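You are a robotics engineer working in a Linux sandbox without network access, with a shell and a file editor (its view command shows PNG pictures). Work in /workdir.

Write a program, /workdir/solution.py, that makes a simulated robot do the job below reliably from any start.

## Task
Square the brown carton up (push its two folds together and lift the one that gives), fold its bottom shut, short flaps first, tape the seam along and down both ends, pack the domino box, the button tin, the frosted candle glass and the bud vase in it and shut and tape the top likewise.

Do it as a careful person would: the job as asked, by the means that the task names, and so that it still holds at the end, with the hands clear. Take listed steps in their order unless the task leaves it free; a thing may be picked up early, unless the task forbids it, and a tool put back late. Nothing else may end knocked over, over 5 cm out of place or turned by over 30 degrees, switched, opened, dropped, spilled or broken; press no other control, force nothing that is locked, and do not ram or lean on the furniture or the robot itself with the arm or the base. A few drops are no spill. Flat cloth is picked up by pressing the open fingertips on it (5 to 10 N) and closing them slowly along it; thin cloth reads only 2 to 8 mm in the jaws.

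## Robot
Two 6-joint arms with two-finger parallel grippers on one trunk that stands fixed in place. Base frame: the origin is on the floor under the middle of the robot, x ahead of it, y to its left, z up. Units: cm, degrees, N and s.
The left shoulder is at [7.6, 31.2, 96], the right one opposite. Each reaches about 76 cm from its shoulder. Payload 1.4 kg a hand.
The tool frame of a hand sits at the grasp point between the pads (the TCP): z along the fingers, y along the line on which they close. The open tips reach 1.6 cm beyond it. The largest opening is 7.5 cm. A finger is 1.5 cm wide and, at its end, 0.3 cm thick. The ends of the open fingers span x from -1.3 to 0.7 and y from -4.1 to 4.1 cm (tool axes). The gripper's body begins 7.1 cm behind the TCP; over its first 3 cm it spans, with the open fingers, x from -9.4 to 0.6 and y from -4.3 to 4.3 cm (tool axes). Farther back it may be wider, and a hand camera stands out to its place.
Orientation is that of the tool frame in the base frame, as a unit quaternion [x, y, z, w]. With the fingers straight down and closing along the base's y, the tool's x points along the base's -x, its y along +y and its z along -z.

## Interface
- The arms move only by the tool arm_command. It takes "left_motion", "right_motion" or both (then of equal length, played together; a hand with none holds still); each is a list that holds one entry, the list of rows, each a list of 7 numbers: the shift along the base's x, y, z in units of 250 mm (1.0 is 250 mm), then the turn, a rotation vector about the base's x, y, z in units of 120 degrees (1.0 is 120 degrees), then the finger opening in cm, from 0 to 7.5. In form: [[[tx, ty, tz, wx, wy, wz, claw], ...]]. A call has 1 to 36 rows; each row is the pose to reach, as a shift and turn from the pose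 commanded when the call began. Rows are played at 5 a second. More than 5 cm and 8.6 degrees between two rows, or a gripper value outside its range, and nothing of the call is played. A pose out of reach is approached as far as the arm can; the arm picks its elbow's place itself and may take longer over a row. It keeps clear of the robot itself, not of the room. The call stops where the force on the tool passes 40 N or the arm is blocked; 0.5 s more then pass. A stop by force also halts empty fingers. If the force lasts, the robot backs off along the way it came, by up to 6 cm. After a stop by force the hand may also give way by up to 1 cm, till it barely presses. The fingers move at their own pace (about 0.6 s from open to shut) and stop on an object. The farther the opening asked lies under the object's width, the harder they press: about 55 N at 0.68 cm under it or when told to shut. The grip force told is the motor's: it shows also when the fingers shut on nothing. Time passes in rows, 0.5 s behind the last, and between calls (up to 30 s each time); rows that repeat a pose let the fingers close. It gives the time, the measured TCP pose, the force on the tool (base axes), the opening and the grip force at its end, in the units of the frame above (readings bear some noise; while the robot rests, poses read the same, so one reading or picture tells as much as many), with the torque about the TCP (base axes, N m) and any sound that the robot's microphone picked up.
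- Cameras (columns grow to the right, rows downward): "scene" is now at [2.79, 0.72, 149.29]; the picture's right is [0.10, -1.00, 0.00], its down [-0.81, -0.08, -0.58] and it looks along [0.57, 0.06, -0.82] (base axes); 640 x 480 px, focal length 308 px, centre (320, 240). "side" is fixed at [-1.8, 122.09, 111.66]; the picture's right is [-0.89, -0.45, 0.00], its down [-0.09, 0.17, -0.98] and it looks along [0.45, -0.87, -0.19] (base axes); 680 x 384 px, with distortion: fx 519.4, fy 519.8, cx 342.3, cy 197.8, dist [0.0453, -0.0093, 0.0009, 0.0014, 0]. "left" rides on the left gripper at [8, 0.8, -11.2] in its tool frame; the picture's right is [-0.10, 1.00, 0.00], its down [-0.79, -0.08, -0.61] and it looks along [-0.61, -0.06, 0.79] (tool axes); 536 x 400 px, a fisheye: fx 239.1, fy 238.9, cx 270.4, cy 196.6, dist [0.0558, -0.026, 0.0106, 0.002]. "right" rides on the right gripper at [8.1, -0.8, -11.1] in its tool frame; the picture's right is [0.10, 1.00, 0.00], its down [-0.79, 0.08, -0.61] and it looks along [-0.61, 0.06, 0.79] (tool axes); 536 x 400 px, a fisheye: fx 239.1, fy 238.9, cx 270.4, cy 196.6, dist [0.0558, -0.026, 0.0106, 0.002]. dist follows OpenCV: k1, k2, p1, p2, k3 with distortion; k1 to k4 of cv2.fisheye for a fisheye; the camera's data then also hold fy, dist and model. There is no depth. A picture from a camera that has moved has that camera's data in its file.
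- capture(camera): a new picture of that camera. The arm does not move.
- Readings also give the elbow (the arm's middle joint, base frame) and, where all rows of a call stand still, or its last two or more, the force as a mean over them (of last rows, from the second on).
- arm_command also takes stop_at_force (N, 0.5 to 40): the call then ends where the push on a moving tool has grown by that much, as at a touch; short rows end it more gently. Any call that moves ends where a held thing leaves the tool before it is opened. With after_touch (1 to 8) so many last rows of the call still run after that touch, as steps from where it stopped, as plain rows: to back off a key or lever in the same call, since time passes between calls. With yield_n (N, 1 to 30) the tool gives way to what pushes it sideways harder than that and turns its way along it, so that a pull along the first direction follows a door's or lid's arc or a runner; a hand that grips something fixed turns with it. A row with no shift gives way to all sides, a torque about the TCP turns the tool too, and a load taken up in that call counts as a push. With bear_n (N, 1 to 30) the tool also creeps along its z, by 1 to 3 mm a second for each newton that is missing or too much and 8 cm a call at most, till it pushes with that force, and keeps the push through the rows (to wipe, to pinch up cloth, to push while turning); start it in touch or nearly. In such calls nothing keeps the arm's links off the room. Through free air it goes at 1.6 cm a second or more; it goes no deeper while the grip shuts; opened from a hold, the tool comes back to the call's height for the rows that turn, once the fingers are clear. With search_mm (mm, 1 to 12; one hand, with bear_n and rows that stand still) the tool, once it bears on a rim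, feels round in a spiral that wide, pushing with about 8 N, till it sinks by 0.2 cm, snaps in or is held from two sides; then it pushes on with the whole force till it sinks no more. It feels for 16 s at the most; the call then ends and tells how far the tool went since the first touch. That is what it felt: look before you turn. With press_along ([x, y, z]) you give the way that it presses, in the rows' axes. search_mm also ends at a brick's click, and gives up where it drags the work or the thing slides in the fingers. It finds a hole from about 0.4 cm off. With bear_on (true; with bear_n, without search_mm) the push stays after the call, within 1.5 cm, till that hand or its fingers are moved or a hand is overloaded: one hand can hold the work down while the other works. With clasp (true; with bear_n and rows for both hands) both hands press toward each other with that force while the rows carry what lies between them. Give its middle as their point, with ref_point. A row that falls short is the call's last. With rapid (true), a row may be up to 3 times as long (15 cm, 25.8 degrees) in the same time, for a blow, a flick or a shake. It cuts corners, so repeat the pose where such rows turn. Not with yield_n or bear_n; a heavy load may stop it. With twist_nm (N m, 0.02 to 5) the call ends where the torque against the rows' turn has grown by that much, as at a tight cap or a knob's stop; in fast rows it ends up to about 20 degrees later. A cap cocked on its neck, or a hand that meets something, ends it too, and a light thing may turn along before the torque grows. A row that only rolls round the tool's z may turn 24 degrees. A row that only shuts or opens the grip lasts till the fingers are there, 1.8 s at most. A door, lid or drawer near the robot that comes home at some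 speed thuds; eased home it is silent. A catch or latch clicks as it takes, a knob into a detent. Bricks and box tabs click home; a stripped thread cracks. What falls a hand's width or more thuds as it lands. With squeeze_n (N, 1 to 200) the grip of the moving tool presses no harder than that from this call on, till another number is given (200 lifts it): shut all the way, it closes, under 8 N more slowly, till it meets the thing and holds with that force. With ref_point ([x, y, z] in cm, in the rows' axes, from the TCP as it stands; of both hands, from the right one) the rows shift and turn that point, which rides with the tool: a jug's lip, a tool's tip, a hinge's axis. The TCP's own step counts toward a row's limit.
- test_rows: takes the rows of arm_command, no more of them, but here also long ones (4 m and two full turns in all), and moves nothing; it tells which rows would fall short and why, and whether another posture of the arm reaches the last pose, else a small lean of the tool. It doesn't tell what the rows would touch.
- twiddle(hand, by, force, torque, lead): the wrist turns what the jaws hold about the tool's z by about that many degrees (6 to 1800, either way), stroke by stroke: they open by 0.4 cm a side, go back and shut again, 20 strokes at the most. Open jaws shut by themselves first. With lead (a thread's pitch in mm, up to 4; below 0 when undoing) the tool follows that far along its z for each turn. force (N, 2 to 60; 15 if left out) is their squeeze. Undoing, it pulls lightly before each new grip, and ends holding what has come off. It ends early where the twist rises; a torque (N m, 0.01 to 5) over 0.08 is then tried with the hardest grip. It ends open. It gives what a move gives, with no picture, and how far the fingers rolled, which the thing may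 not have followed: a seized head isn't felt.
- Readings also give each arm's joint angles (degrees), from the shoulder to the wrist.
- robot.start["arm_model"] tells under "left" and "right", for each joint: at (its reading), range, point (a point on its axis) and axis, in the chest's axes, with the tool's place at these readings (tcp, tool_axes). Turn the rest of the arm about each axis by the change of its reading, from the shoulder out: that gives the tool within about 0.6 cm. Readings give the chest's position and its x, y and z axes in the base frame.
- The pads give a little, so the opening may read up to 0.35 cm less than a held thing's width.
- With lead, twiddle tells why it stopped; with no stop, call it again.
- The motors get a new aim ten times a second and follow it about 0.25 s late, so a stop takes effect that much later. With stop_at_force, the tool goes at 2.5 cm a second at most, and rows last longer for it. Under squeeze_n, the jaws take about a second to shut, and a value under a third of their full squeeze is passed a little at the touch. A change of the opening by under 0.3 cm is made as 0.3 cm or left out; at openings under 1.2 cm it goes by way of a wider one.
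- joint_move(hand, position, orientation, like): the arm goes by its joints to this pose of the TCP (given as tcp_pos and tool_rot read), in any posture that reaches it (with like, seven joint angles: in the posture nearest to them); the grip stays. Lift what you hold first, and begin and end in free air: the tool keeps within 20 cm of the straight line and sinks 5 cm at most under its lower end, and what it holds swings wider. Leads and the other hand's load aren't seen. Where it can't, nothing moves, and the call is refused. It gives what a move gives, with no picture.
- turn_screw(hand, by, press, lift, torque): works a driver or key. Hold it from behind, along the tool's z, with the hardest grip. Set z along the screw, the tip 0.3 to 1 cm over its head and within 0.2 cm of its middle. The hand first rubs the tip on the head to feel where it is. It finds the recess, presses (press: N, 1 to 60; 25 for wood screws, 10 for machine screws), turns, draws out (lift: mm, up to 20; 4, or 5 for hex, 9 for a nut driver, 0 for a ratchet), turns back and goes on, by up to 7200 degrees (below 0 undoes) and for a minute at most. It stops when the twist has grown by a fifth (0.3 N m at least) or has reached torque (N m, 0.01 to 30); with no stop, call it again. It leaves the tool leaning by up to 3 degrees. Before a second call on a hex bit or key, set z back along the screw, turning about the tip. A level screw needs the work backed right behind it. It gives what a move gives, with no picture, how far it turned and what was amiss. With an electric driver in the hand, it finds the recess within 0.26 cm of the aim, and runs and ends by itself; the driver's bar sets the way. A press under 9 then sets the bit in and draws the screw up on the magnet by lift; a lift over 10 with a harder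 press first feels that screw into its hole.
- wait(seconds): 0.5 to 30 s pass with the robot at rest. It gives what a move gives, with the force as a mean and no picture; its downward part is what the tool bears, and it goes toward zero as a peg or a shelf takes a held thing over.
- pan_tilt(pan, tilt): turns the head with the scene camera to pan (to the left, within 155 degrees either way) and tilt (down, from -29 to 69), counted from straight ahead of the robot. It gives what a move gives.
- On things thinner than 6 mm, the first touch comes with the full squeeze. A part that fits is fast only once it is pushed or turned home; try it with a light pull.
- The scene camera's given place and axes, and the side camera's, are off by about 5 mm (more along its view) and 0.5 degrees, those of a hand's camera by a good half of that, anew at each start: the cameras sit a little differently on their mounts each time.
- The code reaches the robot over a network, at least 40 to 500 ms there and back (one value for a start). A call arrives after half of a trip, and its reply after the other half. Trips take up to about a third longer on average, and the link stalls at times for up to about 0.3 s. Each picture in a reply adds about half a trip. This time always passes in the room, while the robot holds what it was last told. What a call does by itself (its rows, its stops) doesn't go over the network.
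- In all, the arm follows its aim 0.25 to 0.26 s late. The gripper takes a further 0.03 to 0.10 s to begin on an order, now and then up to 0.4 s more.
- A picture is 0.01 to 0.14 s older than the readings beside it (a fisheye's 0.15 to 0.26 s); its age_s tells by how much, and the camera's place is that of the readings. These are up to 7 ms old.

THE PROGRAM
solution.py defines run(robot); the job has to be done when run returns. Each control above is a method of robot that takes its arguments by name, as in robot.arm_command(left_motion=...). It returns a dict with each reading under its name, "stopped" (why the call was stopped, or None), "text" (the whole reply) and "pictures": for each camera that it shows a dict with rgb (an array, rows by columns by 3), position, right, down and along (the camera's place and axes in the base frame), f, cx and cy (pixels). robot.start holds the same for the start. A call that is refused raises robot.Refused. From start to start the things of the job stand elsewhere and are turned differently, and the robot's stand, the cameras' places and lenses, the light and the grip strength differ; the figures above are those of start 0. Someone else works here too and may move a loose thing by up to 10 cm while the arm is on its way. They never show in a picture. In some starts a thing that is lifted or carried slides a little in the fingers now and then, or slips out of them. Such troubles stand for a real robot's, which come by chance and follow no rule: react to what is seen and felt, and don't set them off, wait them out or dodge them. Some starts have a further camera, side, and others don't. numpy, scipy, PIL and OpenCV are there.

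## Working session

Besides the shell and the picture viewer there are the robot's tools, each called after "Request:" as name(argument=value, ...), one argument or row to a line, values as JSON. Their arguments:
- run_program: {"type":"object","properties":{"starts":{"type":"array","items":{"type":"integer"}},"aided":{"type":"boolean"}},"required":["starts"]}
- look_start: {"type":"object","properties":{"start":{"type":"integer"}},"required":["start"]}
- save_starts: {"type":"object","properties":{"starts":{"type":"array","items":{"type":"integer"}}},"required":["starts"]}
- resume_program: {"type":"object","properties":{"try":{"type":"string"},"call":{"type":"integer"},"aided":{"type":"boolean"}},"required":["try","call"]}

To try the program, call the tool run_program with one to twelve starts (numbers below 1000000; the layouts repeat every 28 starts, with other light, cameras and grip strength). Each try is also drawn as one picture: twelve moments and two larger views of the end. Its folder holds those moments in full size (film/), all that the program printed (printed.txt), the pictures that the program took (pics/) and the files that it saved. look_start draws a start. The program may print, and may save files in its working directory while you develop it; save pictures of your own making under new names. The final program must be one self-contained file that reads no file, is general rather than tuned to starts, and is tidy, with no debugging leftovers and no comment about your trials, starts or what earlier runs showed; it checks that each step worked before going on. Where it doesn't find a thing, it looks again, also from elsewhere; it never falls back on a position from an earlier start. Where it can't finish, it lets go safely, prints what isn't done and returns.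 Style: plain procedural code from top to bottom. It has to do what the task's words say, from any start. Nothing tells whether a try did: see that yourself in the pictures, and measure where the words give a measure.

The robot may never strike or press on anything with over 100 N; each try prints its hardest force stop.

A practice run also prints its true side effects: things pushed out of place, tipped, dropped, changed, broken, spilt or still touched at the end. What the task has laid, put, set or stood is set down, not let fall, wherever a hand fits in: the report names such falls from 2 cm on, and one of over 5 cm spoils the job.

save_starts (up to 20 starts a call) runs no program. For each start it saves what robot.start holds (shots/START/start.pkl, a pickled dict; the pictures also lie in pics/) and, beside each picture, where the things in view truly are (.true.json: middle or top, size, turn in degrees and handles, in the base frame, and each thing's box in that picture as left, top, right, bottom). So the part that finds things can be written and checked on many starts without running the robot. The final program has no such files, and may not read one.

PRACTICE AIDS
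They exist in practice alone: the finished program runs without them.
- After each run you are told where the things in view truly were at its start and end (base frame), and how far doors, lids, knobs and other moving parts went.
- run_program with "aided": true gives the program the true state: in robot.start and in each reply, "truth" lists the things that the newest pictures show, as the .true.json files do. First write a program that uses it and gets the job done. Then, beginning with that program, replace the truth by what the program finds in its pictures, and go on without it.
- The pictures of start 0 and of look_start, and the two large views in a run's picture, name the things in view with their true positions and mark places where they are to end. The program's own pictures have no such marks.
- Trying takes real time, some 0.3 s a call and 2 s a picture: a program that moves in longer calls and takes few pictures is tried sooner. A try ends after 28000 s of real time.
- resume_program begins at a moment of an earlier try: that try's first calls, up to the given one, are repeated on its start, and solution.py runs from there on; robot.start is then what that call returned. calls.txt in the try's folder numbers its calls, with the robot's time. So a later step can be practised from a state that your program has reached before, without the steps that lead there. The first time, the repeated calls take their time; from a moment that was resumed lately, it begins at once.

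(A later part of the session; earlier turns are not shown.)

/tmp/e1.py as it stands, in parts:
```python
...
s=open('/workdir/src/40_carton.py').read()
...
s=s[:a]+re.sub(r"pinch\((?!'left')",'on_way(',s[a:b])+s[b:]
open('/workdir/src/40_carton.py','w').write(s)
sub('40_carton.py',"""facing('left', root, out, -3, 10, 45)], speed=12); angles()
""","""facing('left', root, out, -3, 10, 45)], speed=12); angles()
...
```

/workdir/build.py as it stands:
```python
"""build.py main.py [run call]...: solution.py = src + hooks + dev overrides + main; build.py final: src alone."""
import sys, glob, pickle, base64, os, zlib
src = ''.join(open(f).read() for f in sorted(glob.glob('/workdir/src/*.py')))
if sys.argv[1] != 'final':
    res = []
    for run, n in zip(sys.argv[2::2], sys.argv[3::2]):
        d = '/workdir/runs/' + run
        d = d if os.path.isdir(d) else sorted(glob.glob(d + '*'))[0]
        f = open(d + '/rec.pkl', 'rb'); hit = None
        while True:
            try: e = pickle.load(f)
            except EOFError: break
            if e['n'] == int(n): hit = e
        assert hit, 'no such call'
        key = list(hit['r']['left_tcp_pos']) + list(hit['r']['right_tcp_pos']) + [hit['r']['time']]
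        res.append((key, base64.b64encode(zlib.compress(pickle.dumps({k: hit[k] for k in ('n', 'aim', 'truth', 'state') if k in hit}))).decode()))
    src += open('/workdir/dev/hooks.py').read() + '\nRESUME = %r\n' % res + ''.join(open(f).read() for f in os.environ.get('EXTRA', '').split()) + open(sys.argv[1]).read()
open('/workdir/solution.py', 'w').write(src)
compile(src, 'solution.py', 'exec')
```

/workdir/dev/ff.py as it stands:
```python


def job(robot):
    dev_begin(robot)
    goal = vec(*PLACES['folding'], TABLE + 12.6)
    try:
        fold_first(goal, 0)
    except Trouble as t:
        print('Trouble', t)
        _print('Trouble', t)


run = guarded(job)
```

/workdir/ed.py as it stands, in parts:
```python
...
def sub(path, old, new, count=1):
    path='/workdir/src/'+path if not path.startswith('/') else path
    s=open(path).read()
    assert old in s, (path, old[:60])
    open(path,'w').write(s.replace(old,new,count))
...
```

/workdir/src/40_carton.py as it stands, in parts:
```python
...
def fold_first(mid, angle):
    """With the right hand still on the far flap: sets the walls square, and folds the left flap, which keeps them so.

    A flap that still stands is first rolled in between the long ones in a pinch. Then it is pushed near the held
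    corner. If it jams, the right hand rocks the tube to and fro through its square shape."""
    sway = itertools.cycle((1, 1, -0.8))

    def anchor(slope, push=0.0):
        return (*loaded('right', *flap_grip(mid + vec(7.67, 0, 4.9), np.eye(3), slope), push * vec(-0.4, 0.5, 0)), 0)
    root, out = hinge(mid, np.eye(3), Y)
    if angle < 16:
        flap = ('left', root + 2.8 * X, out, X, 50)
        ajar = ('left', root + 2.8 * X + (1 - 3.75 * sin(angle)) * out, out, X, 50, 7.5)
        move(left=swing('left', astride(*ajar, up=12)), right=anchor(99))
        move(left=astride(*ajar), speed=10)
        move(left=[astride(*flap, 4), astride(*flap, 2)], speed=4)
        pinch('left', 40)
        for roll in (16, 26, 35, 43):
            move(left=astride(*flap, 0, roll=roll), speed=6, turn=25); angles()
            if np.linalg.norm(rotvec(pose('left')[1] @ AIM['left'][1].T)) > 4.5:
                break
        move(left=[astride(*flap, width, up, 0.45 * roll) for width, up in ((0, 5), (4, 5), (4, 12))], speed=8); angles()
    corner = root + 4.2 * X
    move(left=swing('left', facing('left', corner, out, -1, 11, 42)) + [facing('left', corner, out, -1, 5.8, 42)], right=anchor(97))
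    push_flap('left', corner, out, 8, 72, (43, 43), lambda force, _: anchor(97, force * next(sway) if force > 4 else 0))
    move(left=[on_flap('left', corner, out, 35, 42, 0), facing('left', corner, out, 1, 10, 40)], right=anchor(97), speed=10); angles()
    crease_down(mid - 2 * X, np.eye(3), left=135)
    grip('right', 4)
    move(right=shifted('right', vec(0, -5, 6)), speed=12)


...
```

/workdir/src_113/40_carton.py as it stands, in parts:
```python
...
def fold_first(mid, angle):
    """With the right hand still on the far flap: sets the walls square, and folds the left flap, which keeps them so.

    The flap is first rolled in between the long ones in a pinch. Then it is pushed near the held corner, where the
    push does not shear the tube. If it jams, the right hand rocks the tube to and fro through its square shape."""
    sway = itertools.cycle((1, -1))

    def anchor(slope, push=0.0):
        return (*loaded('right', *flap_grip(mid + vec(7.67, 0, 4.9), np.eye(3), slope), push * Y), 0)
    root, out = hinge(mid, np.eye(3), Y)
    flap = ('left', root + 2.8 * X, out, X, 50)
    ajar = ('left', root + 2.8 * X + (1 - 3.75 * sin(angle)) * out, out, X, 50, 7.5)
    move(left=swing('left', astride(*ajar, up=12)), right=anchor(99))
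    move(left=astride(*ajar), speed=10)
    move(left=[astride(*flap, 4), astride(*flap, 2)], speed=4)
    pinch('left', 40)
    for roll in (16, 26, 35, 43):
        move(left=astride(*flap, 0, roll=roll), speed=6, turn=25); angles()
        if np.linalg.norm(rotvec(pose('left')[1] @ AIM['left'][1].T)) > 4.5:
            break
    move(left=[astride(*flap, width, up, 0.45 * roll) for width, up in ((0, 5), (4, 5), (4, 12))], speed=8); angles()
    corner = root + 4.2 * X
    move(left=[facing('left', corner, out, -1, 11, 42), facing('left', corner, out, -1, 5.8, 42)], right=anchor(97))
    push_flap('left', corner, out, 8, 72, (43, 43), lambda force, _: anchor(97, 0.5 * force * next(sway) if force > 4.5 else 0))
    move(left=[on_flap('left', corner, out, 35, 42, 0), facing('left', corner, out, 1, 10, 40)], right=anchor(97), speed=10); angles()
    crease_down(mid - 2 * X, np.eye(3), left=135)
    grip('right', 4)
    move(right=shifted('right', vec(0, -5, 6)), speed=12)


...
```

Request:
resume_program(
  try="112_start15",
  call=124,
  aided=true,
)

```text
start 15: the program ran to its end; ended at 271 s after 26 calls; force stops 0; side effects: none; picture: runs/115_start15/film.png
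truly, at the start (base frame, cm): brown carton middle [39.5, 5.5, 74.2], turned -90.0 degrees; domino box middle [47.0, 43.0, 75.7], turned 43.0 degrees; brown carton inside top [35.0, 5.5, 81.8], turned -90.0 degrees; button tin middle [58.7, 15.3, 75.7], turned 113.0 degrees; frosted candle glass middle [57.9, -3.8, 77.2], turned -149.0 degrees; bud vase middle [46.5, -23.7, 77.6], turned -178.0 degrees; tall shaker middle [36.5, 26.0, 78.7], turned -81.0 degrees; brown carton back bottom flap middle [30.6, -9.5, 75.1], turned to 0.0 degrees (shut 90.0, open 0.0); brown carton back wall middle [39.5, -9.5, 75.1], turned to 178.0 degrees (shut 90.0, open 0.0); brown carton left bottom flap middle [31.0, 9.0, 74.8], turned to 0.0 degrees (shut 90.0, open 0.0); brown carton left wall middle [39.5, 9.0, 74.8], turned to 2.0 degrees (shut 90.0, open 0.0); brown carton front bottom flap middle [30.6, 5.5, 74.2], turned to 0.0 degrees (shut 90.0, open 0.0); short shaker middle [32.5, 40.0, 76.7], turned -101.0 degrees; brown carton back top flap middle [48.4, -9.5, 75.1], turned to 0.0 degrees (shut 90.0, open 0.0); brown carton left top flap middle [48.0, 9.0, 74.8], turned to 0.0 degrees (shut 90.0, open 0.0); brown carton front top flap middle [48.4, 5.5, 74.2], turned to 0.0 degrees (shut 90.0, open 0.0)
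truly, at the end (base frame, cm): brown carton middle [35.2, -2.9, 86.6], turned -87.0 degrees; domino box middle [47.0, 43.0, 75.7], turned 43.0 degrees; brown carton inside top [42.8, -2.5, 91.1], turned -87.0 degrees; button tin middle [58.1, 30.7, 75.7], turned -177.0 degrees; frosted candle glass middle [62.8, -51.0, 77.2], turned 142.0 degrees; bud vase middle [66.3, -31.2, 77.6], turned 90.0 degrees; brown carton back bottom flap middle [50.5, -2.8, 95.5], turned to 1.2 degrees (shut 90.0, open 0.0); brown carton right bottom flap middle [43.5, -14.1, 95.1], turned to -1.4 degrees (shut 90.0, open 0.0); brown carton left bottom flap middle [42.2, 4.8, 92.8], turned to 67.6 degrees (shut 90.0, open 0.0); brown carton back wall middle [50.5, -2.8, 86.6], turned to 93.3 degrees (shut 90.0, open 0.0); brown carton front bottom flap middle [35.1, -2.9, 95.5], turned to -1.5 degrees (shut 90.0, open 0.0); brown carton left wall middle [42.2, 8.3, 86.6], turned to 86.7 degrees (shut 90.0, open 0.0); brown carton right wall middle [43.5, -14.0, 86.6], turned to 86.7 degrees (shut 90.0, open 0.0); brown carton back top flap middle [50.4, -2.8, 77.8], turned to 2.0 degrees (shut 90.0, open 0.0); brown carton right top flap middle [43.5, -14.1, 78.2], turned to -0.1 degrees (shut 90.0, open 0.0); brown carton left top flap middle [42.2, 8.3, 78.2], turned to -0.4 degrees (shut 90.0, open 0.0)
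truly, parts that move: brown carton back bottom flap turns from 90 (shut) to 0 (open) degrees: 0 at the start, -2.8 to 4.7 on the way, 1.2 at the end; brown carton back wall turns from 90 (shut) to 0 (open) degrees: 178 at the start, 51 to 178 on the way, 93.3 at the end; brown carton left bottom flap turns from 90 (shut) to 0 (open) degrees: 0 at the start, -0.8 to 119.5 on the way, 67.6 at the end; brown carton left wall turns from 90 (shut) to 0 (open) degrees: 2 at the start, 2 to 129 on the way, 86.7 at the end; brown carton front bottom flap turns from 90 (shut) to 0 (open) degrees: 0 at the start, -7.2 to 0.2 on the way, -1.5 at the end; brown carton back top flap turns from 90 (shut) to 0 (open) degrees: 0 at the start, 0 to 8 on the way, 2 at the end; brown carton left top flap turns from 90 (shut) to 0 (open) degrees: 0 at the start, -0.4 to 0 on the way, -0.4 at the end; brown carton front top flap turns from 90 (shut) to 0 (open) degrees: 0 at the start, 0 to 2.4 on the way, 0.6 at the end
```

Request:
resume_program(
  try="108_start8",
  call=125,
  aided=true,
)

```text
start 8: the program ran to its end; ended at 303 s after 25 calls; force stops 0; side effects: none; picture: runs/116_start8/film.png
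truly, at the start (base frame, cm): brown carton middle [45.1, -1.6, 74.2], turned -64.0 degrees; domino box middle [53.4, 36.6, 75.7], turned 164.0 degrees; brown carton inside top [41.1, -3.6, 81.8], turned -64.0 degrees; button tin middle [70.7, 3.8, 75.7], turned 74.0 degrees; frosted candle glass middle [65.8, -30.7, 77.2], turned 18.0 degrees; bud vase middle [69.1, -7.2, 77.6], turned 29.0 degrees; brown carton front bottom flap middle [37.1, -5.5, 74.2], turned to 0.0 degrees (shut 90.0, open 0.0); tall shaker middle [46.5, 21.0, 78.7], turned -81.0 degrees; brown carton left bottom flap middle [35.9, -2.2, 74.8], turned to 0.0 degrees (shut 90.0, open 0.0); brown carton back bottom flap middle [43.7, -19.0, 75.1], turned to 0.0 degrees (shut 90.0, open 0.0); brown carton left wall middle [43.6, 1.6, 74.8], turned to 2.0 degrees (shut 90.0, open 0.0); brown carton left top flap middle [51.2, 5.3, 74.8], turned to 0.0 degrees (shut 90.0, open 0.0); brown carton back wall middle [51.7, -15.1, 75.1], turned to 178.0 degrees (shut 90.0, open 0.0); brown carton front top flap middle [53.1, 2.3, 74.2], turned to 0.0 degrees (shut 90.0, open 0.0); short shaker middle [42.5, 35.0, 76.7], turned -101.0 degrees; brown carton back top flap middle [59.7, -11.2, 75.1], turned to 0.0 degrees (shut 90.0, open 0.0)
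truly, at the end (base frame, cm): brown carton middle [34.3, -2.3, 86.6], turned -91.0 degrees; domino box middle [53.4, 36.6, 75.7], turned 164.0 degrees; brown carton inside top [41.9, -2.3, 91.1], turned -91.0 degrees; button tin middle [58.5, 24.9, 75.7], turned -27.0 degrees; frosted candle glass middle [67.5, -34.9, 77.2], turned -41.0 degrees; bud vase middle [67.4, -16.5, 77.6], turned -5.0 degrees; brown carton back bottom flap middle [49.9, -3.2, 95.5], turned to -4.9 degrees (shut 90.0, open 0.0); brown carton right bottom flap middle [41.8, -13.9, 95.1], turned to 0.0 degrees (shut 90.0, open 0.0); brown carton left bottom flap middle [41.8, 4.8, 92.3], turned to 74.7 degrees (shut 90.0, open 0.0); brown carton back wall middle [49.6, -3.2, 86.6], turned to 93.0 degrees (shut 90.0, open 0.0); brown carton left wall middle [42.1, 8.5, 86.6], turned to 87.0 degrees (shut 90.0, open 0.0); brown carton front bottom flap middle [34.2, -2.2, 95.5], turned to -1.5 degrees (shut 90.0, open 0.0); brown carton right wall middle [41.8, -13.9, 86.6], turned to 87.0 degrees (shut 90.0, open 0.0); brown carton back top flap middle [49.6, -3.2, 77.8], turned to 0.2 degrees (shut 90.0, open 0.0); brown carton right top flap middle [41.8, -13.9, 78.2], turned to 0.0 degrees (shut 90.0, open 0.0); brown carton left top flap middle [42.1, 8.6, 78.2], turned to -1.3 degrees (shut 90.0, open 0.0)
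truly, parts that move: brown carton front bottom flap turns from 90 (shut) to 0 (open) degrees: 0 at the start, -4 to 2.3 on the way, -1.5 at the end; brown carton left bottom flap turns from 90 (shut) to 0 (open) degrees: 0 at the start, -1.4 to 130 on the way, 74.7 at the end; brown carton back bottom flap turns from 90 (shut) to 0 (open) degrees: 0 at the start, -8.7 to 2.5 on the way, -4.9 at the end; brown carton left wall turns from 90 (shut) to 0 (open) degrees: 2 at the start, 2 to 127.5 on the way, 87 at the end; brown carton left top flap turns from 90 (shut) to 0 (open) degrees: 0 at the start, -1.4 to 0 on the way, -1.3 at the end; brown carton back wall turns from 90 (shut) to 0 (open) degrees: 178 at the start, 52.5 to 178 on the way, 93 at the end; brown carton front top flap turns from 90 (shut) to 0 (open) degrees: 0 at the start, 0 to 2.9 on the way, 0.9 at the end; brown carton back top flap turns from 90 (shut) to 0 (open) degrees: 0 at the start, -0.1 to 7.1 on the way, 0.2 at the end
```

```bash
cd /workdir; cat > pf.sh <<'EOF'
for r in "$@"; do echo "== $r: $(grep -v '^#' runs/$r/log.txt | awk '/MARK 11/{exit} /wall/{w=$2; fl=$6; bk=$5} /push/{printf "%s@%s(w%s b%s) ", fl, $3, w, bk} /Trouble/{printf "%s ", $0}' | cut -c1-400)"; done
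EOF
sh pf.sh 114_start21 115_start15 116_start8
```

```text
== 114_start21: 30@2.4(w87.5 b-2) 36@2.9(w89.4 b-2) 44@3.5(w89.5 b-2) 45@4.8(w89.7 b-2) 48@6.0(w89.4 b-3) 52@7.0(w87.5 b-4) 59@7.6(w86.8 b-4) 62@8.9(w87.0 b-4) 66@10.0(w87.0 b-5) 71@11.0(w87.1 b-3) 74@12.3(w87.1 b-4) 77@13.6(w87.2 b-5) 97@13.6(w87.4 b-1) 
== 115_start15: 29@3.2(w84.3 b3) 34@3.8(w85.3 b2) 37@4.7(w85.9 b2) 38@5.8(w87.0 b1) 41@6.9(w87.0 b0) 49@7.0(w86.6 b0) 56@7.7(w86.5 b0) 58@8.9(w86.5 b0) 68@9.0(w86.6 b-0) 92@7.5(w87.4 b-1) 
== 116_start8: 28@2.7(w90.8 b-4) 36@3.3(w91.2 b-4) 42@4.0(w91.4 b-4) 48@4.7(w92.1 b-5) 51@5.1(w92.0 b-5) 55@5.5(w90.4 b-4) 57@6.8(w90.3 b-4) 65@7.7(w89.4 b-5) 72@8.7(w87.3 b-4) 
```

```bash
cd /workdir && sed -i 's/corner = root + 4.2 \* X/corner = root + 3.0 * X/' src/40_carton.py && python build.py dev/ff.py 113_start21 133 112_start15 124 108_start8 125 112_start10 132 113_start9 115
```

```text
(no output)
```

Request:
resume_program(
  try="113_start21",
  call=133,
  aided=true,
)

```text
start 21: the program ran to its end; ended at 312 s after 23 calls; force stops 0; side effects: none; picture: runs/117_start21/film.png
truly, at the start (base frame, cm): brown carton middle [34.5, 5.5, 74.2], turned -84.0 degrees; domino box middle [38.8, 24.7, 75.7], turned 98.0 degrees; brown carton inside top [30.1, 5.0, 81.8], turned -84.0 degrees; button tin middle [56.6, -3.7, 75.7], turned 161.0 degrees; frosted candle glass middle [59.2, -23.2, 77.2], turned 133.0 degrees; bud vase middle [29.1, -25.7, 77.6], turned -125.0 degrees; brown carton left wall middle [34.1, 8.9, 74.8], turned to 2.0 degrees (shut 90.0, open 0.0); brown carton left bottom flap middle [25.7, 8.0, 74.8], turned to 0.0 degrees (shut 90.0, open 0.0); tall shaker middle [31.5, 26.0, 78.7], turned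 -81.0 degrees; brown carton left top flap middle [42.6, 9.9, 74.8], turned to 0.0 degrees (shut 90.0, open 0.0); brown carton front bottom flap middle [25.7, 4.5, 74.2], turned to 0.0 degrees (shut 90.0, open 0.0); brown carton front top flap middle [43.3, 6.4, 74.2], turned to 0.0 degrees (shut 90.0, open 0.0); brown carton back bottom flap middle [27.3, -10.4, 75.1], turned to 0.0 degrees (shut 90.0, open 0.0); brown carton back wall middle [36.1, -9.5, 75.1], turned to 178.0 degrees (shut 90.0, open 0.0); brown carton back top flap middle [44.9, -8.5, 75.1], turned to 0.0 degrees (shut 90.0, open 0.0); short shaker middle [27.5, 40.0, 76.7], turned -101.0 degrees
truly, at the end (base frame, cm): brown carton middle [34.3, -2.3, 86.6], turned -89.0 degrees; domino box middle [46.8, 33.9, 75.7], turned -172.0 degrees; brown carton inside top [41.9, -2.2, 91.1], turned -89.0 degrees; button tin middle [54.9, 45.7, 75.7], turned -159.0 degrees; frosted candle glass middle [63.7, -25.8, 77.2], turned 142.0 degrees; bud vase middle [68.0, -34.4, 77.6], turned 141.0 degrees; brown carton back bottom flap middle [49.9, -2.7, 95.5], turned to -4.1 degrees (shut 90.0, open 0.0); brown carton right bottom flap middle [42.2, -13.7, 95.1], turned to -0.0 degrees (shut 90.0, open 0.0); brown carton left bottom flap middle [41.6, 5.1, 92.6], turned to 70.2 degrees (shut 90.0, open 0.0); brown carton back wall middle [49.6, -2.7, 86.6], turned to 92.9 degrees (shut 90.0, open 0.0); brown carton left wall middle [41.7, 8.7, 86.6], turned to 87.1 degrees (shut 90.0, open 0.0); brown carton right wall middle [42.2, -13.7, 86.6], turned to 87.1 degrees (shut 90.0, open 0.0); brown carton front bottom flap middle [34.2, -2.3, 95.5], turned to -0.7 degrees (shut 90.0, open 0.0); brown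 carton back top flap middle [49.6, -2.7, 77.8], turned to 0.7 degrees (shut 90.0, open 0.0); brown carton right top flap middle [42.2, -13.7, 78.2], turned to 0.2 degrees (shut 90.0, open 0.0); brown carton left top flap middle [41.7, 8.7, 78.2], turned to -1.3 degrees (shut 90.0, open 0.0)
truly, parts that move: brown carton left wall turns from 90 (shut) to 0 (open) degrees: 2 at the start, 2 to 92.8 on the way, 87.1 at the end; brown carton left bottom flap turns from 90 (shut) to 0 (open) degrees: 0 at the start, -1.4 to 132.2 on the way, 70.2 at the end; brown carton left top flap turns from 90 (shut) to 0 (open) degrees: 0 at the start, -1.4 to 0 on the way, -1.3 at the end; brown carton front bottom flap turns from 90 (shut) to 0 (open) degrees: 0 at the start, -0.7 to 1.2 on the way, -0.7 at the end; brown carton front top flap turns from 90 (shut) to 0 (open) degrees: 0 at the start, 0 to 1.2 on the way, 1.1 at the end; brown carton back bottom flap turns from 90 (shut) to 0 (open) degrees: 0 at the start, -5.9 to 0 on the way, -4.1 at the end; brown carton back wall turns from 90 (shut) to 0 (open) degrees: 178 at the start, 87.2 to 178 on the way, 92.9 at the end; brown carton back top flap turns from 90 (shut) to 0 (open) degrees: 0 at the start, 0 to 3.6 on the way, 0.7 at the end
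```

```bash
cd /workdir; sh pf.sh 117_start21; grep '^#' runs/117_start21/log.txt | sed -n 10,26p | cut -c1-170
```

```text
== 117_start21: 27@2.4(w89.3 b-2) 38@2.7(w89.6 b-2) 44@3.4(w90.9 b-2) 52@4.0(w91.5 b-2) 61@4.8(w92.8 b-4) 74@5.2(w92.8 b-4) 94@5.1(w92.1 b-3) 
#143 t=290 | L [44.8  9.9 97.7] e[-0.2  0.2 -0.5] r[1. 1. 0.] F[ 0. -0.  1.] g3.99 | R [50.5 -2.9 98.1] e[0.2 0.6 1.7] r[ 3. -2.  1.] F[ 0. -0. -3.] g0.24  
#144 t=291 | L [44.9  6.8 97.8] e[ 0.1  0.6 -0.1] r[ 1. -0.  1.] F[-0. -1. -0.] g3.99 | R [50.5 -2.9 98.1] e[0.2 0.6 1.7] r[ 3. -2.  1.] F[ 0. -0. -3.] g0.24  
#145 t=292 | L [44.9  5.9 97.3] e[0.1 0.9 0.3] r[1. 0. 1.] F[ 0. -2. -2.] g3.99 | R [50.5 -2.9 98.1] e[0.2 0.6 1.7] r[ 3. -2.  1.] F[ 0. -0. -3.] g0.24  
#146 t=293 | L [44.9  5.4 97. ] e[0.2 1.  0.8] r[ 1. -0.  2.] F[ 1. -4. -3.] g3.99 | R [50.5 -2.9 98.1] e[0.3 0.6 1.7] r[ 3. -2.  1.] F[ 0. -0. -3.] g0.24  
#147 t=294 | L [45.   4.9 96.4] e[0.4 0.9 1. ] r[ 1. -1.  2.] F[ 0. -4. -4.] g3.99 | R [50.5 -2.9 98.1] e[0.3 0.6 1.7] r[ 3. -2.  1.] F[-0. -0. -3.] g0.24  
#148 t=296 | L [44.8  4.5 96. ] e[0.3 0.8 1.5] r[ 0. -1.  1.] F[ 1. -4. -5.] g3.95 | R [50.1 -2.7 98.2] e[ 1.  -0.2  1.4] r[ 2. -3.  0.] F[-1.  1. -3.] g0.24  
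#149 t=297 | L [44.8  4.2 95.2] e[0.5 0.5 1.7] r[-1. -2.  1.] F[ 1. -4. -6.] g3.95 | R [50.1 -2.7 98.2] e[ 1.2 -0.4  1.4] r[ 2. -4. -0.] F[-1.  2. -3.] g0.24  
#150 t=298 | L [45.   3.9 94.1] e[0.8 0.2 1.7] r[-1. -3.  1.] F[-0. -3. -5.] g3.99 | R [50.7 -3.2 98.1] e[-0.7  1.3  1.8] r[4. 0. 2.] F[ 2. -2. -3.] g0.24  
#151 t=300 | L [ 45.2   7.4 102.6] e[ 0.3 -0.2  0.2] r[-1. -1. -0.] F[-0.  0. -0.] g3.99 | R [50.3 -3.  98.2] e[0.1 0.6 1.7] r[ 3. -1.  1.] F[ 0. -0. -3.] g0.24  
#152 t=302 | L [ 39.8   7.5 102.6] e[-0.2 -0.2  0.2] r[ 0.  0. -0.] F[ 0. -0. -0.] g3.99  
#153 t=306 | L [40.3  3.  89.8] e[ 1.1 -3.   2.1] r[-7. -3. -3.] F[ 0.  4. -5.] g3.99  
#154 t=309 | L [ 40.5  12.8 104.3] e[ 0.5  0.1 -0.1] r[ 0. -1.  1.] F[-1. -0.  0.] g3.99  
#155 t=310 | R [49.8 -3.1 97.9] e[-0.4  0.4  1.4] r[2. 0. 1.] F[ 1.  1. -3.] g3.95  
#156 t=312 | R [ 50.7  -8.2 101.5] e[ 0.4  0.3 -1. ] r[1. 0. 0.] F[-1. -3.  2.] g3.95  
```

```bash
cd /workdir && cat > e_tmp.py <<'EOF'
from ed import *
sub('40_carton.py','corner = root + 3.0 * X','corner = root + 2.8 * X')
sub('40_carton.py','sway = itertools.cycle((1, 1, -0.8))','sway = itertools.cycle((-1, 1))')
sub('40_carton.py','if force > 4 else 0))','if force > 4.5 else 0))')
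EOF
python e_tmp.py
timeout 500 ./py dryjob.py 4 17 2>&1 | tail -12; python build.py dev/main.py
```

```text
4 (0, 0) ok 7s se:butt se:bud  se:fros drag se:domi | 
17 (0, 0) ok 5s se:bud  se:fros drag | 
```

Request:
run_program(
  starts=[4,17,22,23,24,16],
  aided=true,
)

```text
start 4: the program ran to its end; ended at 1107 s after 580 calls; force stops 0; side effects: none; picture: runs/118_start4/film.png
truly, at the start (base frame, cm): brown carton middle [30.2, -5.4, 74.2], turned -66.0 degrees; domino box middle [64.3, 27.1, 75.7], turned 155.0 degrees; brown carton inside top [26.2, -7.2, 81.8], turned -66.0 degrees; button tin middle [54.3, 15.8, 75.7], turned -42.0 degrees; frosted candle glass middle [53.7, -10.8, 77.2], turned -112.0 degrees; bud vase middle [56.2, -21.0, 77.6], turned 88.0 degrees; short shaker middle [27.5, 40.0, 76.7], turned -101.0 degrees; tall shaker middle [31.5, 26.0, 78.7], turned -81.0 degrees; red tape gun middle [39.9, -40.8, 76.9], turned 6.0 degrees; brown carton back bottom flap middle [28.3, -22.7, 75.1], turned to 0.0 degrees (shut 90.0, open 0.0); brown carton back wall middle [36.4, -19.1, 75.1], turned to 178.0 degrees (shut 90.0, open 0.0); brown carton right top flap middle [45.6, -18.8, 74.4], turned to -0.0 degrees (shut 90.0, open 0.0); brown carton back top flap middle [44.5, -15.4, 75.1], turned to 0.0 degrees (shut 90.0, open 0.0); brown carton front bottom flap middle [22.1, -9.0, 74.2], turned to 0.0 degrees (shut 90.0, open 0.0)
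truly, at the end (base frame, cm): brown carton middle [42.4, -2.8, 79.2], turned 173.0 degrees; domino box middle [44.4, 8.2, 76.4], turned 174.0 degrees; brown carton inside top [43.3, 4.8, 74.8], turned 173.0 degrees; button tin middle [42.2, 0.7, 76.3], turned -4.0 degrees; frosted candle glass middle [35.7, 2.8, 77.9], turned -48.0 degrees; bud vase middle [35.4, 10.9, 78.3], turned -158.0 degrees; short shaker middle [27.5, 40.0, 76.7], turned -101.0 degrees; tall shaker middle [31.5, 26.0, 78.7], turned -81.0 degrees; red tape gun middle [40.4, -41.1, 76.9], turned 6.0 degrees; brown carton back top flap middle [43.4, 10.8, 87.7], turned to 27.8 degrees (shut 90.0, open 0.0); brown carton back wall middle [43.6, 12.5, 79.2], turned to 92.4 degrees (shut 90.0, open 0.0); brown carton right top flap middle [35.7, 5.9, 84.0], turned to 88.0 degrees (shut 90.0, open 0.0); brown carton right wall middle [31.9, 6.2, 79.2], turned to 87.6 degrees (shut 90.0, open 0.0); brown carton front top flap middle [42.4, -2.8, 88.1], turned to -1.1 degrees (shut 90.0, open 0.0)
truly, parts that move: brown carton back bottom flap turns from 90 (shut) to 0 (open) degrees: 0 at the start, -7.8 to 90.4 on the way, 90 at the end; brown carton back wall turns from 90 (shut) to 0 (open) degrees: 178 at the start, 52.6 to 178 on the way, 92.4 at the end; brown carton right top flap turns from 90 (shut) to 0 (open) degrees: -0 at the start, -0.2 to 111.6 on the way, 88 at the end; brown carton back top flap turns from 90 (shut) to 0 (open) degrees: 0 at the start, -2.3 to 60.3 on the way, 27.8 at the end; brown carton front bottom flap turns from 90 (shut) to 0 (open) degrees: 0 at the start, -6.2 to 90.4 on the way, 90 at the end; brown carton left top flap turns from 90 (shut) to 0 (open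) degrees: 0 at the start, -6.7 to 169.9 on the way, 89.1 at the end; brown carton front top flap turns from 90 (shut) to 0 (open) degrees: 0 at the start, -5.3 to 7.3 on the way, -1.1 at the end; brown carton left wall turns from 90 (shut) to 0 (open) degrees: 2 at the start, 2 to 127.4 on the way, 87.6 at the end
make_room t=98: the frosted candle glass is not where it was
pack t=762: the frosted candle glass does not go down to the bottom of the carton
GAVE UP shut_long_flaps

start 17: the program ran to its end; ended at 1031 s after 503 calls; force stops 0; side effects: none; picture: runs/118_start17/film.png
truly, at the start (base frame, cm): brown carton middle [34.5, 5.5, 74.2], turned -90.0 degrees; domino box middle [41.5, 46.7, 75.7], turned 94.0 degrees; brown carton inside top [30.0, 5.5, 81.8], turned -90.0 degrees; button tin middle [52.8, 45.1, 75.7], turned -53.0 degrees; frosted candle glass middle [57.6, -26.7, 77.2], turned -100.0 degrees; bud vase middle [50.8, -2.7, 77.6], turned 90.0 degrees; tall shaker middle [31.5, 26.0, 78.7], turned -81.0 degrees; brown carton back bottom flap middle [25.6, -9.5, 75.1], turned to 0.0 degrees (shut 90.0, open 0.0); brown carton back wall middle [34.5, -9.5, 75.1], turned to 178.0 degrees (shut 90.0, open 0.0); brown carton front bottom flap middle [25.6, 5.5, 74.2], turned to 0.0 degrees (shut 90.0, open 0.0); short shaker middle [27.5, 40.0, 76.7], turned -101.0 degrees; brown carton left bottom flap middle [26.0, 9.0, 74.8], turned to 0.0 degrees (shut 90.0, open 0.0); brown carton left wall middle [34.5, 9.0, 74.8], turned to 2.0 degrees (shut 90.0, open 0.0); brown carton back top flap middle [43.4, -9.5, 75.1], turned to 0.0 degrees (shut 90.0, open 0.0); brown carton front top flap middle [43.4, 5.5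, 74.2], turned to 0.0 degrees (shut 90.0, open 0.0); brown carton left top flap middle [43.0, 9.0, 74.8], turned to 0.0 degrees (shut 90.0, open 0.0)
truly, at the end (base frame, cm): brown carton middle [45.2, -9.3, 86.6], turned -21.0 degrees; domino box middle [41.5, 46.7, 75.7], turned 94.0 degrees; brown carton inside top [47.9, -2.1, 91.1], turned -21.0 degrees; button tin middle [52.8, 45.1, 75.7], turned -53.0 degrees; frosted candle glass middle [63.6, -47.2, 77.2], turned 179.0 degrees; bud vase middle [66.6, -35.0, 77.6], turned -5.0 degrees; short shaker middle [27.5, 40.0, 76.7], turned -101.0 degrees; tall shaker middle [31.5, 26.0, 78.7], turned -81.0 degrees; red tape gun middle [40.3, -40.9, 76.9], turned 4.0 degrees; brown carton front bottom flap middle [46.6, -5.7, 91.7], turned to 90.4 degrees (shut 90.0, open 0.0)
truly, parts that move: brown carton back bottom flap turns from 90 (shut) to 0 (open) degrees: 0 at the start, -8.3 to 90.3 on the way, 90.3 at the end; brown carton back wall turns from 90 (shut) to 0 (open) degrees: 178 at the start, 53.3 to 178 on the way, 92 at the end; brown carton front bottom flap turns from 90 (shut) to 0 (open) degrees: 0 at the start, -6.7 to 90.5 on the way, 90.4 at the end; brown carton left bottom flap turns from 90 (shut) to 0 (open) degrees: 0 at the start, 0 to 171.6 on the way, 90.8 at the end; brown carton left wall turns from 90 (shut) to 0 (open) degrees: 2 at the start, 2 to 126.7 on the way, 88 at the end; brown carton back top flap turns from 90 (shut) to 0 (open) degrees: 0 at the start, -0.9 to 4.8 on the way, 0 at the end; brown carton front top flap turns from 90 (shut) to 0 (open) degrees: 0 at the start, -1.1 to 5.3 on the way, 0.4 at the end; brown carton left top flap turns from 90 (shut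) to 0 (open) degrees: 0 at the start, -1.4 to 0 on the way, -1.2 at the end
make_room t=77: the frosted candle glass is not where it was
seal t=492: a pose was out of reach
seal t=566: the flaps do not lie shut
seal t=690: a pose was out of reach
seal t=783: the flaps do not lie shut
seal t=852: the flaps do not lie shut
seal t=977: a pose was out of reach
GAVE UP seal

start 22: the program ran to its end; ended at 1379 s after 800 calls; force stops 0; side effects: none; picture: runs/118_start22/film.png
truly, at the start (base frame, cm): domino box middle [54.4, 31.1, 75.7], turned -58.0 degrees; brown carton inside top [33.4, -1.6, 81.8], turned -114.0 degrees; button tin middle [54.2, 14.6, 75.7], turned -144.0 degrees; frosted candle glass middle [55.0, -20.2, 77.2], turned -23.0 degrees; bud vase middle [46.9, -23.5, 77.6], turned 163.0 degrees; tall shaker middle [31.5, 26.0, 78.7], turned -81.0 degrees; brown carton left bottom flap middle [31.1, 3.3, 74.8], turned to 0.0 degrees (shut 90.0, open 0.0); brown carton front bottom flap middle [29.3, 0.2, 74.2], turned to 0.0 degrees (shut 90.0, open 0.0); brown carton left wall middle [38.9, -0.2, 74.8], turned to 2.0 degrees (shut 90.0, open 0.0); red tape gun middle [39.9, -40.8, 76.9], turned 6.0 degrees; brown carton left top flap middle [46.7, -3.6, 74.8], turned to 0.0 degrees (shut 90.0, open 0.0); brown carton front top flap middle [45.6, -7.0, 74.2], turned to 0.0 degrees (shut 90.0, open 0.0); brown carton right top flap middle [37.8, -23.7, 74.4], turned to -0.0 degrees (shut 90.0, open 0.0); brown carton back bottom flap middle [23.3, -13.5, 75.1], turned to 0.0 degrees (shut 90.0, open 0.0); short shaker middle [27.5, 40.0, 76.7], turned -101.0 degrees; brown carton right wall middle [30.0, -20.3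, 74.4], turned to 2.0 degrees (shut 90.0, open 0.0)
truly, at the end (base frame, cm): brown carton middle [42.0, -4.5, 79.2], turned 165.0 degrees; domino box middle [43.9, 6.8, 76.4], turned -13.0 degrees; brown carton inside top [43.9, 2.9, 74.8], turned 165.0 degrees; button tin middle [43.0, -0.1, 76.4], turned 171.0 degrees; frosted candle glass middle [35.1, 1.5, 77.9], turned 59.0 degrees; bud vase middle [36.5, 10.2, 78.3], turned -65.0 degrees; short shaker middle [27.5, 40.0, 76.7], turned -101.0 degrees; tall shaker middle [31.5, 26.0, 78.7], turned -81.0 degrees; brown carton back top flap middle [44.7, 7.7, 86.9], turned to 47.7 degrees (shut 90.0, open 0.0); brown carton right top flap middle [36.6, 4.9, 84.0], turned to 88.2 degrees (shut 90.0, open 0.0); brown carton back wall middle [45.4, 10.4, 79.2], turned to 91.7 degrees (shut 90.0, open 0.0)
truly, parts that move: brown carton left bottom flap turns from 90 (shut) to 0 (open) degrees: 0 at the start, 0 to 170.3 on the way, 89.7 at the end; brown carton front bottom flap turns from 90 (shut) to 0 (open) degrees: 0 at the start, -9.1 to 90.5 on the way, 90 at the end; brown carton left wall turns from 90 (shut) to 0 (open) degrees: 2 at the start, 2 to 127.1 on the way, 88.3 at the end; brown carton left top flap turns from 90 (shut) to 0 (open) degrees: 0 at the start, -8.7 to 163.7 on the way, 88.3 at the end; brown carton front top flap turns from 90 (shut) to 0 (open) degrees: 0 at the start, -7.4 to 90.3 on the way, 50.9 at the end; brown carton right top flap turns from 90 (shut) to 0 (open) degrees: -0 at the start, -0 to 113.7 on the way, 88.2 at the end; brown carton back bottom flap turns from 90 (shut) to 0 (open) degrees: 0 at the start, -6.9 to 90.3 on the way, 90 at the end; brown carton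 right wall turns from 90 (shut) to 0 (open) degrees: 2 at the start, 2 to 88.3 on the way, 88.3 at the end
make_room t=99: the frosted candle glass is not where it was
seal t=489: a pose was out of reach
pack t=729: the domino box is not where it was
pack t=782: stopped in row 12 (left hand): the held thing left the tool; the comma
pack t=808: the button tin does not go down to the bottom of the carton
pack t=848: the button tin does not go down to the bottom of the carton
seal t=1145: stopped in row 5 (right hand): the held thing left the tool; the comma
seal t=1164: not found: tape gun
seal t=1178: not found: tape gun
seal t=1191: not found: tape gun
seal t=1205: not found: tape gun
seal t=1219: not found: tape gun
seal t=1232: not found: tape gun
seal t=1246: not found: tape gun
seal t=1260: not found: tape gun
seal t=1274: not found: tape gun
seal t=1291: the tape gun is not where it was
GAVE UP seal
move_gun t=1307: not found: tape gun
move_gun t=1320: not found: tape gun
move_gun t=1334: not found: tape gun
move_gun t=1347: not found: tape gun
move_gun t=1361: not found: tape gun
move_gun t=1374: not found: tape gun
GAVE UP move_gun

start 23: the program ran to its end; ended at 1017 s after 532 calls; force stops 0; side effects: none; picture: runs/118_start23/film.png
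truly, at the start (base frame, cm): brown carton middle [38.4, -2.7, 74.2], turned -112.0 degrees; domino box middle [54.3, 48.5, 75.7], turned -58.0 degrees; brown carton inside top [34.3, -1.0, 81.8], turned -112.0 degrees; button tin middle [59.3, 9.0, 75.7], turned -89.0 degrees; frosted candle glass middle [61.7, -22.0, 77.2], turned 114.0 degrees; bud vase middle [52.8, -26.7, 77.6], turned 152.0 degrees; tall shaker middle [31.5, 26.0, 78.7], turned -81.0 degrees; brown carton back wall middle [32.8, -16.6, 75.1], turned to 178.0 degrees (shut 90.0, open 0.0); brown carton back bottom flap middle [24.6, -13.3, 75.1], turned to 0.0 degrees (shut 90.0, open 0.0); brown carton left bottom flap middle [31.8, 3.7, 74.8], turned to 0.0 degrees (shut 90.0, open 0.0); brown carton back top flap middle [41.0, -19.9, 75.1], turned to 0.0 degrees (shut 90.0, open 0.0); brown carton front bottom flap middle [30.2, 0.6, 74.2], turned to 0.0 degrees (shut 90.0, open 0.0); brown carton left wall middle [39.7, 0.6, 74.8], turned to 2.0 degrees (shut 90.0, open 0.0); brown carton front top flap middle [46.6, -6.0, 74.2], turned to 0.0 degrees (shut 90.0, open 0.0); brown carton left top flap middle [47.6, -2.6, 74.8], turned to 0.0 degrees (shut 90.0, open 0.0); short shaker middle [27.5, 40.0, 76.7], turned -101.0 degrees
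truly, at the end (base frame, cm): brown carton middle [45.3, -11.6, 86.6], turned -26.0 degrees; domino box middle [54.3, 48.5, 75.7], turned -58.0 degrees; brown carton inside top [48.6, -4.6, 91.1], turned -26.0 degrees; button tin middle [57.8, 30.7, 75.7], turned 1.0 degrees; frosted candle glass middle [67.1, -23.4, 77.2], turned 59.0 degrees; bud vase middle [67.1, -34.7, 77.6], turned 87.0 degrees; short shaker middle [27.5, 40.0, 76.7], turned -101.0 degrees; red tape gun middle [39.5, -40.5, 76.9], turned 6.0 degrees; tall shaker middle [31.5, 26.0, 78.7], turned -81.0 degrees; brown carton front bottom flap middle [46.9, -8.1, 91.7], turned to 90.3 degrees (shut 90.0, open 0.0); brown carton front top flap middle [45.3, -11.6, 77.8], turned to 0.1 degrees (shut 90.0, open 0.0); brown carton left bottom flap middle [42.1, -1.6, 91.3], turned to 90.0 degrees (shut 90.0, open 0.0)
truly, parts that move: brown carton back wall turns from 90 (shut) to 0 (open) degrees: 178 at the start, 54 to 178 on the way, 91.6 at the end; brown carton back bottom flap turns from 90 (shut) to 0 (open) degrees: 0 at the start, -6.7 to 90.3 on the way, 90.3 at the end; brown carton left bottom flap turns from 90 (shut) to 0 (open) degrees: 0 at the start, 0 to 170 on the way, 90 at the end; brown carton back top flap turns from 90 (shut) to 0 (open) degrees: 0 at the start, -1 to 4.2 on the way, -0.3 at the end; brown carton front bottom flap turns from 90 (shut) to 0 (open) degrees: 0 at the start, -6.4 to 90.3 on the way, 90.3 at the end; brown carton left wall turns from 90 (shut) to 0 (open) degrees: 2 at the start, 2 to 126 on the way, 88.4 at the end; brown carton front top flap turns from 90 (shut) to 0 (open) degrees: 0 at the start, -1.3 to 4.5 on the way, 0.1 at the end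; brown carton left top flap turns from 90 (shut) to 0 (open) degrees: 0 at the start, -1.4 to 0 on the way, -1.2 at the end
seal t=477: a pose was out of reach
seal t=599: a pose was out of reach
seal t=720: the robot refused: it found no way there; nothing moved
seal t=842: the robot refused: it found no way there; nothing moved
seal t=964: a pose was out of reach
GAVE UP seal

start 24: the program ran to its end; ended at 1025 s after 562 calls; force stops 0; side effects: none; picture: runs/118_start24/film.png
truly, at the start (base frame, cm): brown carton middle [40.6, -2.0, 74.2], turned -92.0 degrees; domino box middle [59.4, 44.1, 75.7], turned 19.0 degrees; brown carton inside top [36.1, -1.8, 81.8], turned -92.0 degrees; button tin middle [53.4, 25.0, 75.7], turned -127.0 degrees; frosted candle glass middle [56.3, -10.8, 77.2], turned 169.0 degrees; bud vase middle [64.1, -27.6, 77.6], turned 114.0 degrees; short shaker middle [27.5, 40.0, 76.7], turned -101.0 degrees; red tape gun middle [39.9, -40.8, 76.9], turned 6.0 degrees; tall shaker middle [31.5, 26.0, 78.7], turned -81.0 degrees; brown carton right bottom flap middle [31.5, -20.1, 74.4], turned to -0.0 degrees (shut 90.0, open 0.0); brown carton back bottom flap middle [31.2, -16.6, 75.1], turned to 0.0 degrees (shut 90.0, open 0.0); brown carton back wall middle [40.1, -16.9, 75.1], turned to 178.0 degrees (shut 90.0, open 0.0); brown carton back top flap middle [49.0, -17.2, 75.1], turned to 0.0 degrees (shut 90.0, open 0.0)
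truly, at the end (base frame, cm): brown carton middle [41.5, -5.0, 79.2], turned 170.0 degrees; domino box middle [43.5, 6.2, 76.4], turned -11.0 degrees; brown carton inside top [42.8, 2.5, 74.8], turned 170.0 degrees; button tin middle [42.8, -0.5, 76.3], turned 167.0 degrees; frosted candle glass middle [35.6, 1.4, 77.9], turned -140.0 degrees; bud vase middle [35.1, 9.1, 78.3], turned -125.0 degrees; short shaker middle [27.5, 40.0, 76.7], turned -101.0 degrees; red tape gun middle [39.5, -39.8, 76.9], turned 11.0 degrees; tall shaker middle [31.5, 26.0, 78.7], turned -81.0 degrees; brown carton back top flap middle [43.0, 6.4, 84.3], turned to 90.3 degrees (shut 90.0, open 0.0); brown carton back wall middle [43.7, 10.2, 79.2], turned to 92.1 degrees (shut 90.0, open 0.0); brown carton right top flap middle [35.3, 4.0, 83.9], turned to 90.0 degrees (shut 90.0, open 0.0)
truly, parts that move: brown carton right bottom flap turns from 90 (shut) to 0 (open) degrees: -0 at the start, -0.1 to 157.8 on the way, 89.8 at the end; brown carton back bottom flap turns from 90 (shut) to 0 (open) degrees: 0 at the start, -4.8 to 90.3 on the way, 90 at the end; brown carton back wall turns from 90 (shut) to 0 (open) degrees: 178 at the start, 56.1 to 178 on the way, 92.1 at the end; brown carton back top flap turns from 90 (shut) to 0 (open) degrees: 0 at the start, -1.1 to 90.3 on the way, 90.3 at the end; brown carton left wall turns from 90 (shut) to 0 (open) degrees: 2 at the start, 2 to 123.9 on the way, 87.9 at the end; brown carton left top flap turns from 90 (shut) to 0 (open) degrees: 0 at the start, -5.3 to 169.3 on the way, 90.2 at the end; brown carton left bottom flap turns from 90 (shut) to 0 (open) degrees: 0 at the start, 0 to 166.6 on the way, 89.7 at the end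; brown carton front top flap turns from 90 (shut) to 0 (open) degrees: 0 at the start, -8.3 to 90.3 on the way, 90.2 at the end

start 16: the program ran to its end; ended at 1063 s after 570 calls; force stops 0; side effects: none; picture: runs/118_start16/film.png
truly, at the start (base frame, cm): domino box middle [47.6, 49.4, 75.7], turned 21.0 degrees; brown carton inside top [35.0, 5.5, 81.8], turned -90.0 degrees; button tin middle [60.1, -0.5, 75.7], turned -79.0 degrees; frosted candle glass middle [48.5, -28.7, 77.2], turned 81.0 degrees; bud vase middle [58.4, -19.9, 77.6], turned 131.0 degrees; brown carton left bottom flap middle [31.0, 9.0, 74.8], turned to 0.0 degrees (shut 90.0, open 0.0); brown carton front bottom flap middle [30.6, 5.5, 74.2], turned to 0.0 degrees (shut 90.0, open 0.0); tall shaker middle [36.5, 26.0, 78.7], turned -81.0 degrees; brown carton left wall middle [39.5, 9.0, 74.8], turned to 2.0 degrees (shut 90.0, open 0.0); brown carton left top flap middle [48.0, 9.0, 74.8], turned to 0.0 degrees (shut 90.0, open 0.0); brown carton front top flap middle [48.4, 5.5, 74.2], turned to 0.0 degrees (shut 90.0, open 0.0); red tape gun middle [44.9, -40.8, 76.9], turned 6.0 degrees; brown carton back bottom flap middle [30.6, -9.5, 75.1], turned to 0.0 degrees (shut 90.0, open 0.0); brown carton back wall middle [39.5, -9.5, 75.1], turned to 178.0 degrees (shut 90.0, open 0.0); brown carton right bottom flap middle [31.0, -13.0, 74.4], turned to -0.0 degrees (shut 90.0, open 0.0); short shaker middle [32.5, 40.0, 76.7], turned -101.0 degrees
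truly, at the end (base frame, cm): brown carton middle [40.7, -4.9, 79.2], turned 166.0 degrees; domino box middle [43.4, 6.1, 76.4], turned -13.0 degrees; brown carton inside top [42.5, 2.6, 74.8], turned 166.0 degrees; button tin middle [41.8, -0.4, 76.4], turned -14.0 degrees; frosted candle glass middle [34.2, 2.0, 77.9], turned -89.0 degrees; bud vase middle [34.9, 8.9, 78.3], turned -174.0 degrees; short shaker middle [32.5, 40.0, 76.7], turned -101.0 degrees; tall shaker middle [36.5, 26.0, 78.7], turned -81.0 degrees; red tape gun middle [44.4, -40.7, 76.9], turned 5.0 degrees; brown carton back top flap middle [43.1, 6.4, 84.3], turned to 90.3 degrees (shut 90.0, open 0.0); brown carton right top flap middle [35.2, 4.5, 83.9], turned to 90.0 degrees (shut 90.0, open 0.0); brown carton back wall middle [44.0, 10.1, 79.2], turned to 91.7 degrees (shut 90.0, open 0.0)
truly, parts that move: brown carton left bottom flap turns from 90 (shut) to 0 (open) degrees: 0 at the start, 0 to 167.3 on the way, 89.7 at the end; brown carton front bottom flap turns from 90 (shut) to 0 (open) degrees: 0 at the start, -9.1 to 90.3 on the way, 90 at the end; brown carton left wall turns from 90 (shut) to 0 (open) degrees: 2 at the start, 2 to 123.7 on the way, 88.3 at the end; brown carton left top flap turns from 90 (shut) to 0 (open) degrees: 0 at the start, -5.5 to 170.3 on the way, 90.2 at the end; brown carton front top flap turns from 90 (shut) to 0 (open) degrees: 0 at the start, -5.5 to 90.3 on the way, 90.3 at the end; brown carton back bottom flap turns from 90 (shut) to 0 (open) degrees: 0 at the start, -7.2 to 90.3 on the way, 90 at the end; brown carton back wall turns from 90 (shut) to 0 (open) degrees: 178 at the start, 56.3 to 178 on the way, 91.7 at the end; brown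 carton right bottom flap turns from 90 (shut) to 0 (open) degrees: -0 at the start, -0 to 160.1 on the way, 89.8 at the end
make_room t=103: the frosted candle glass is not where it was
```

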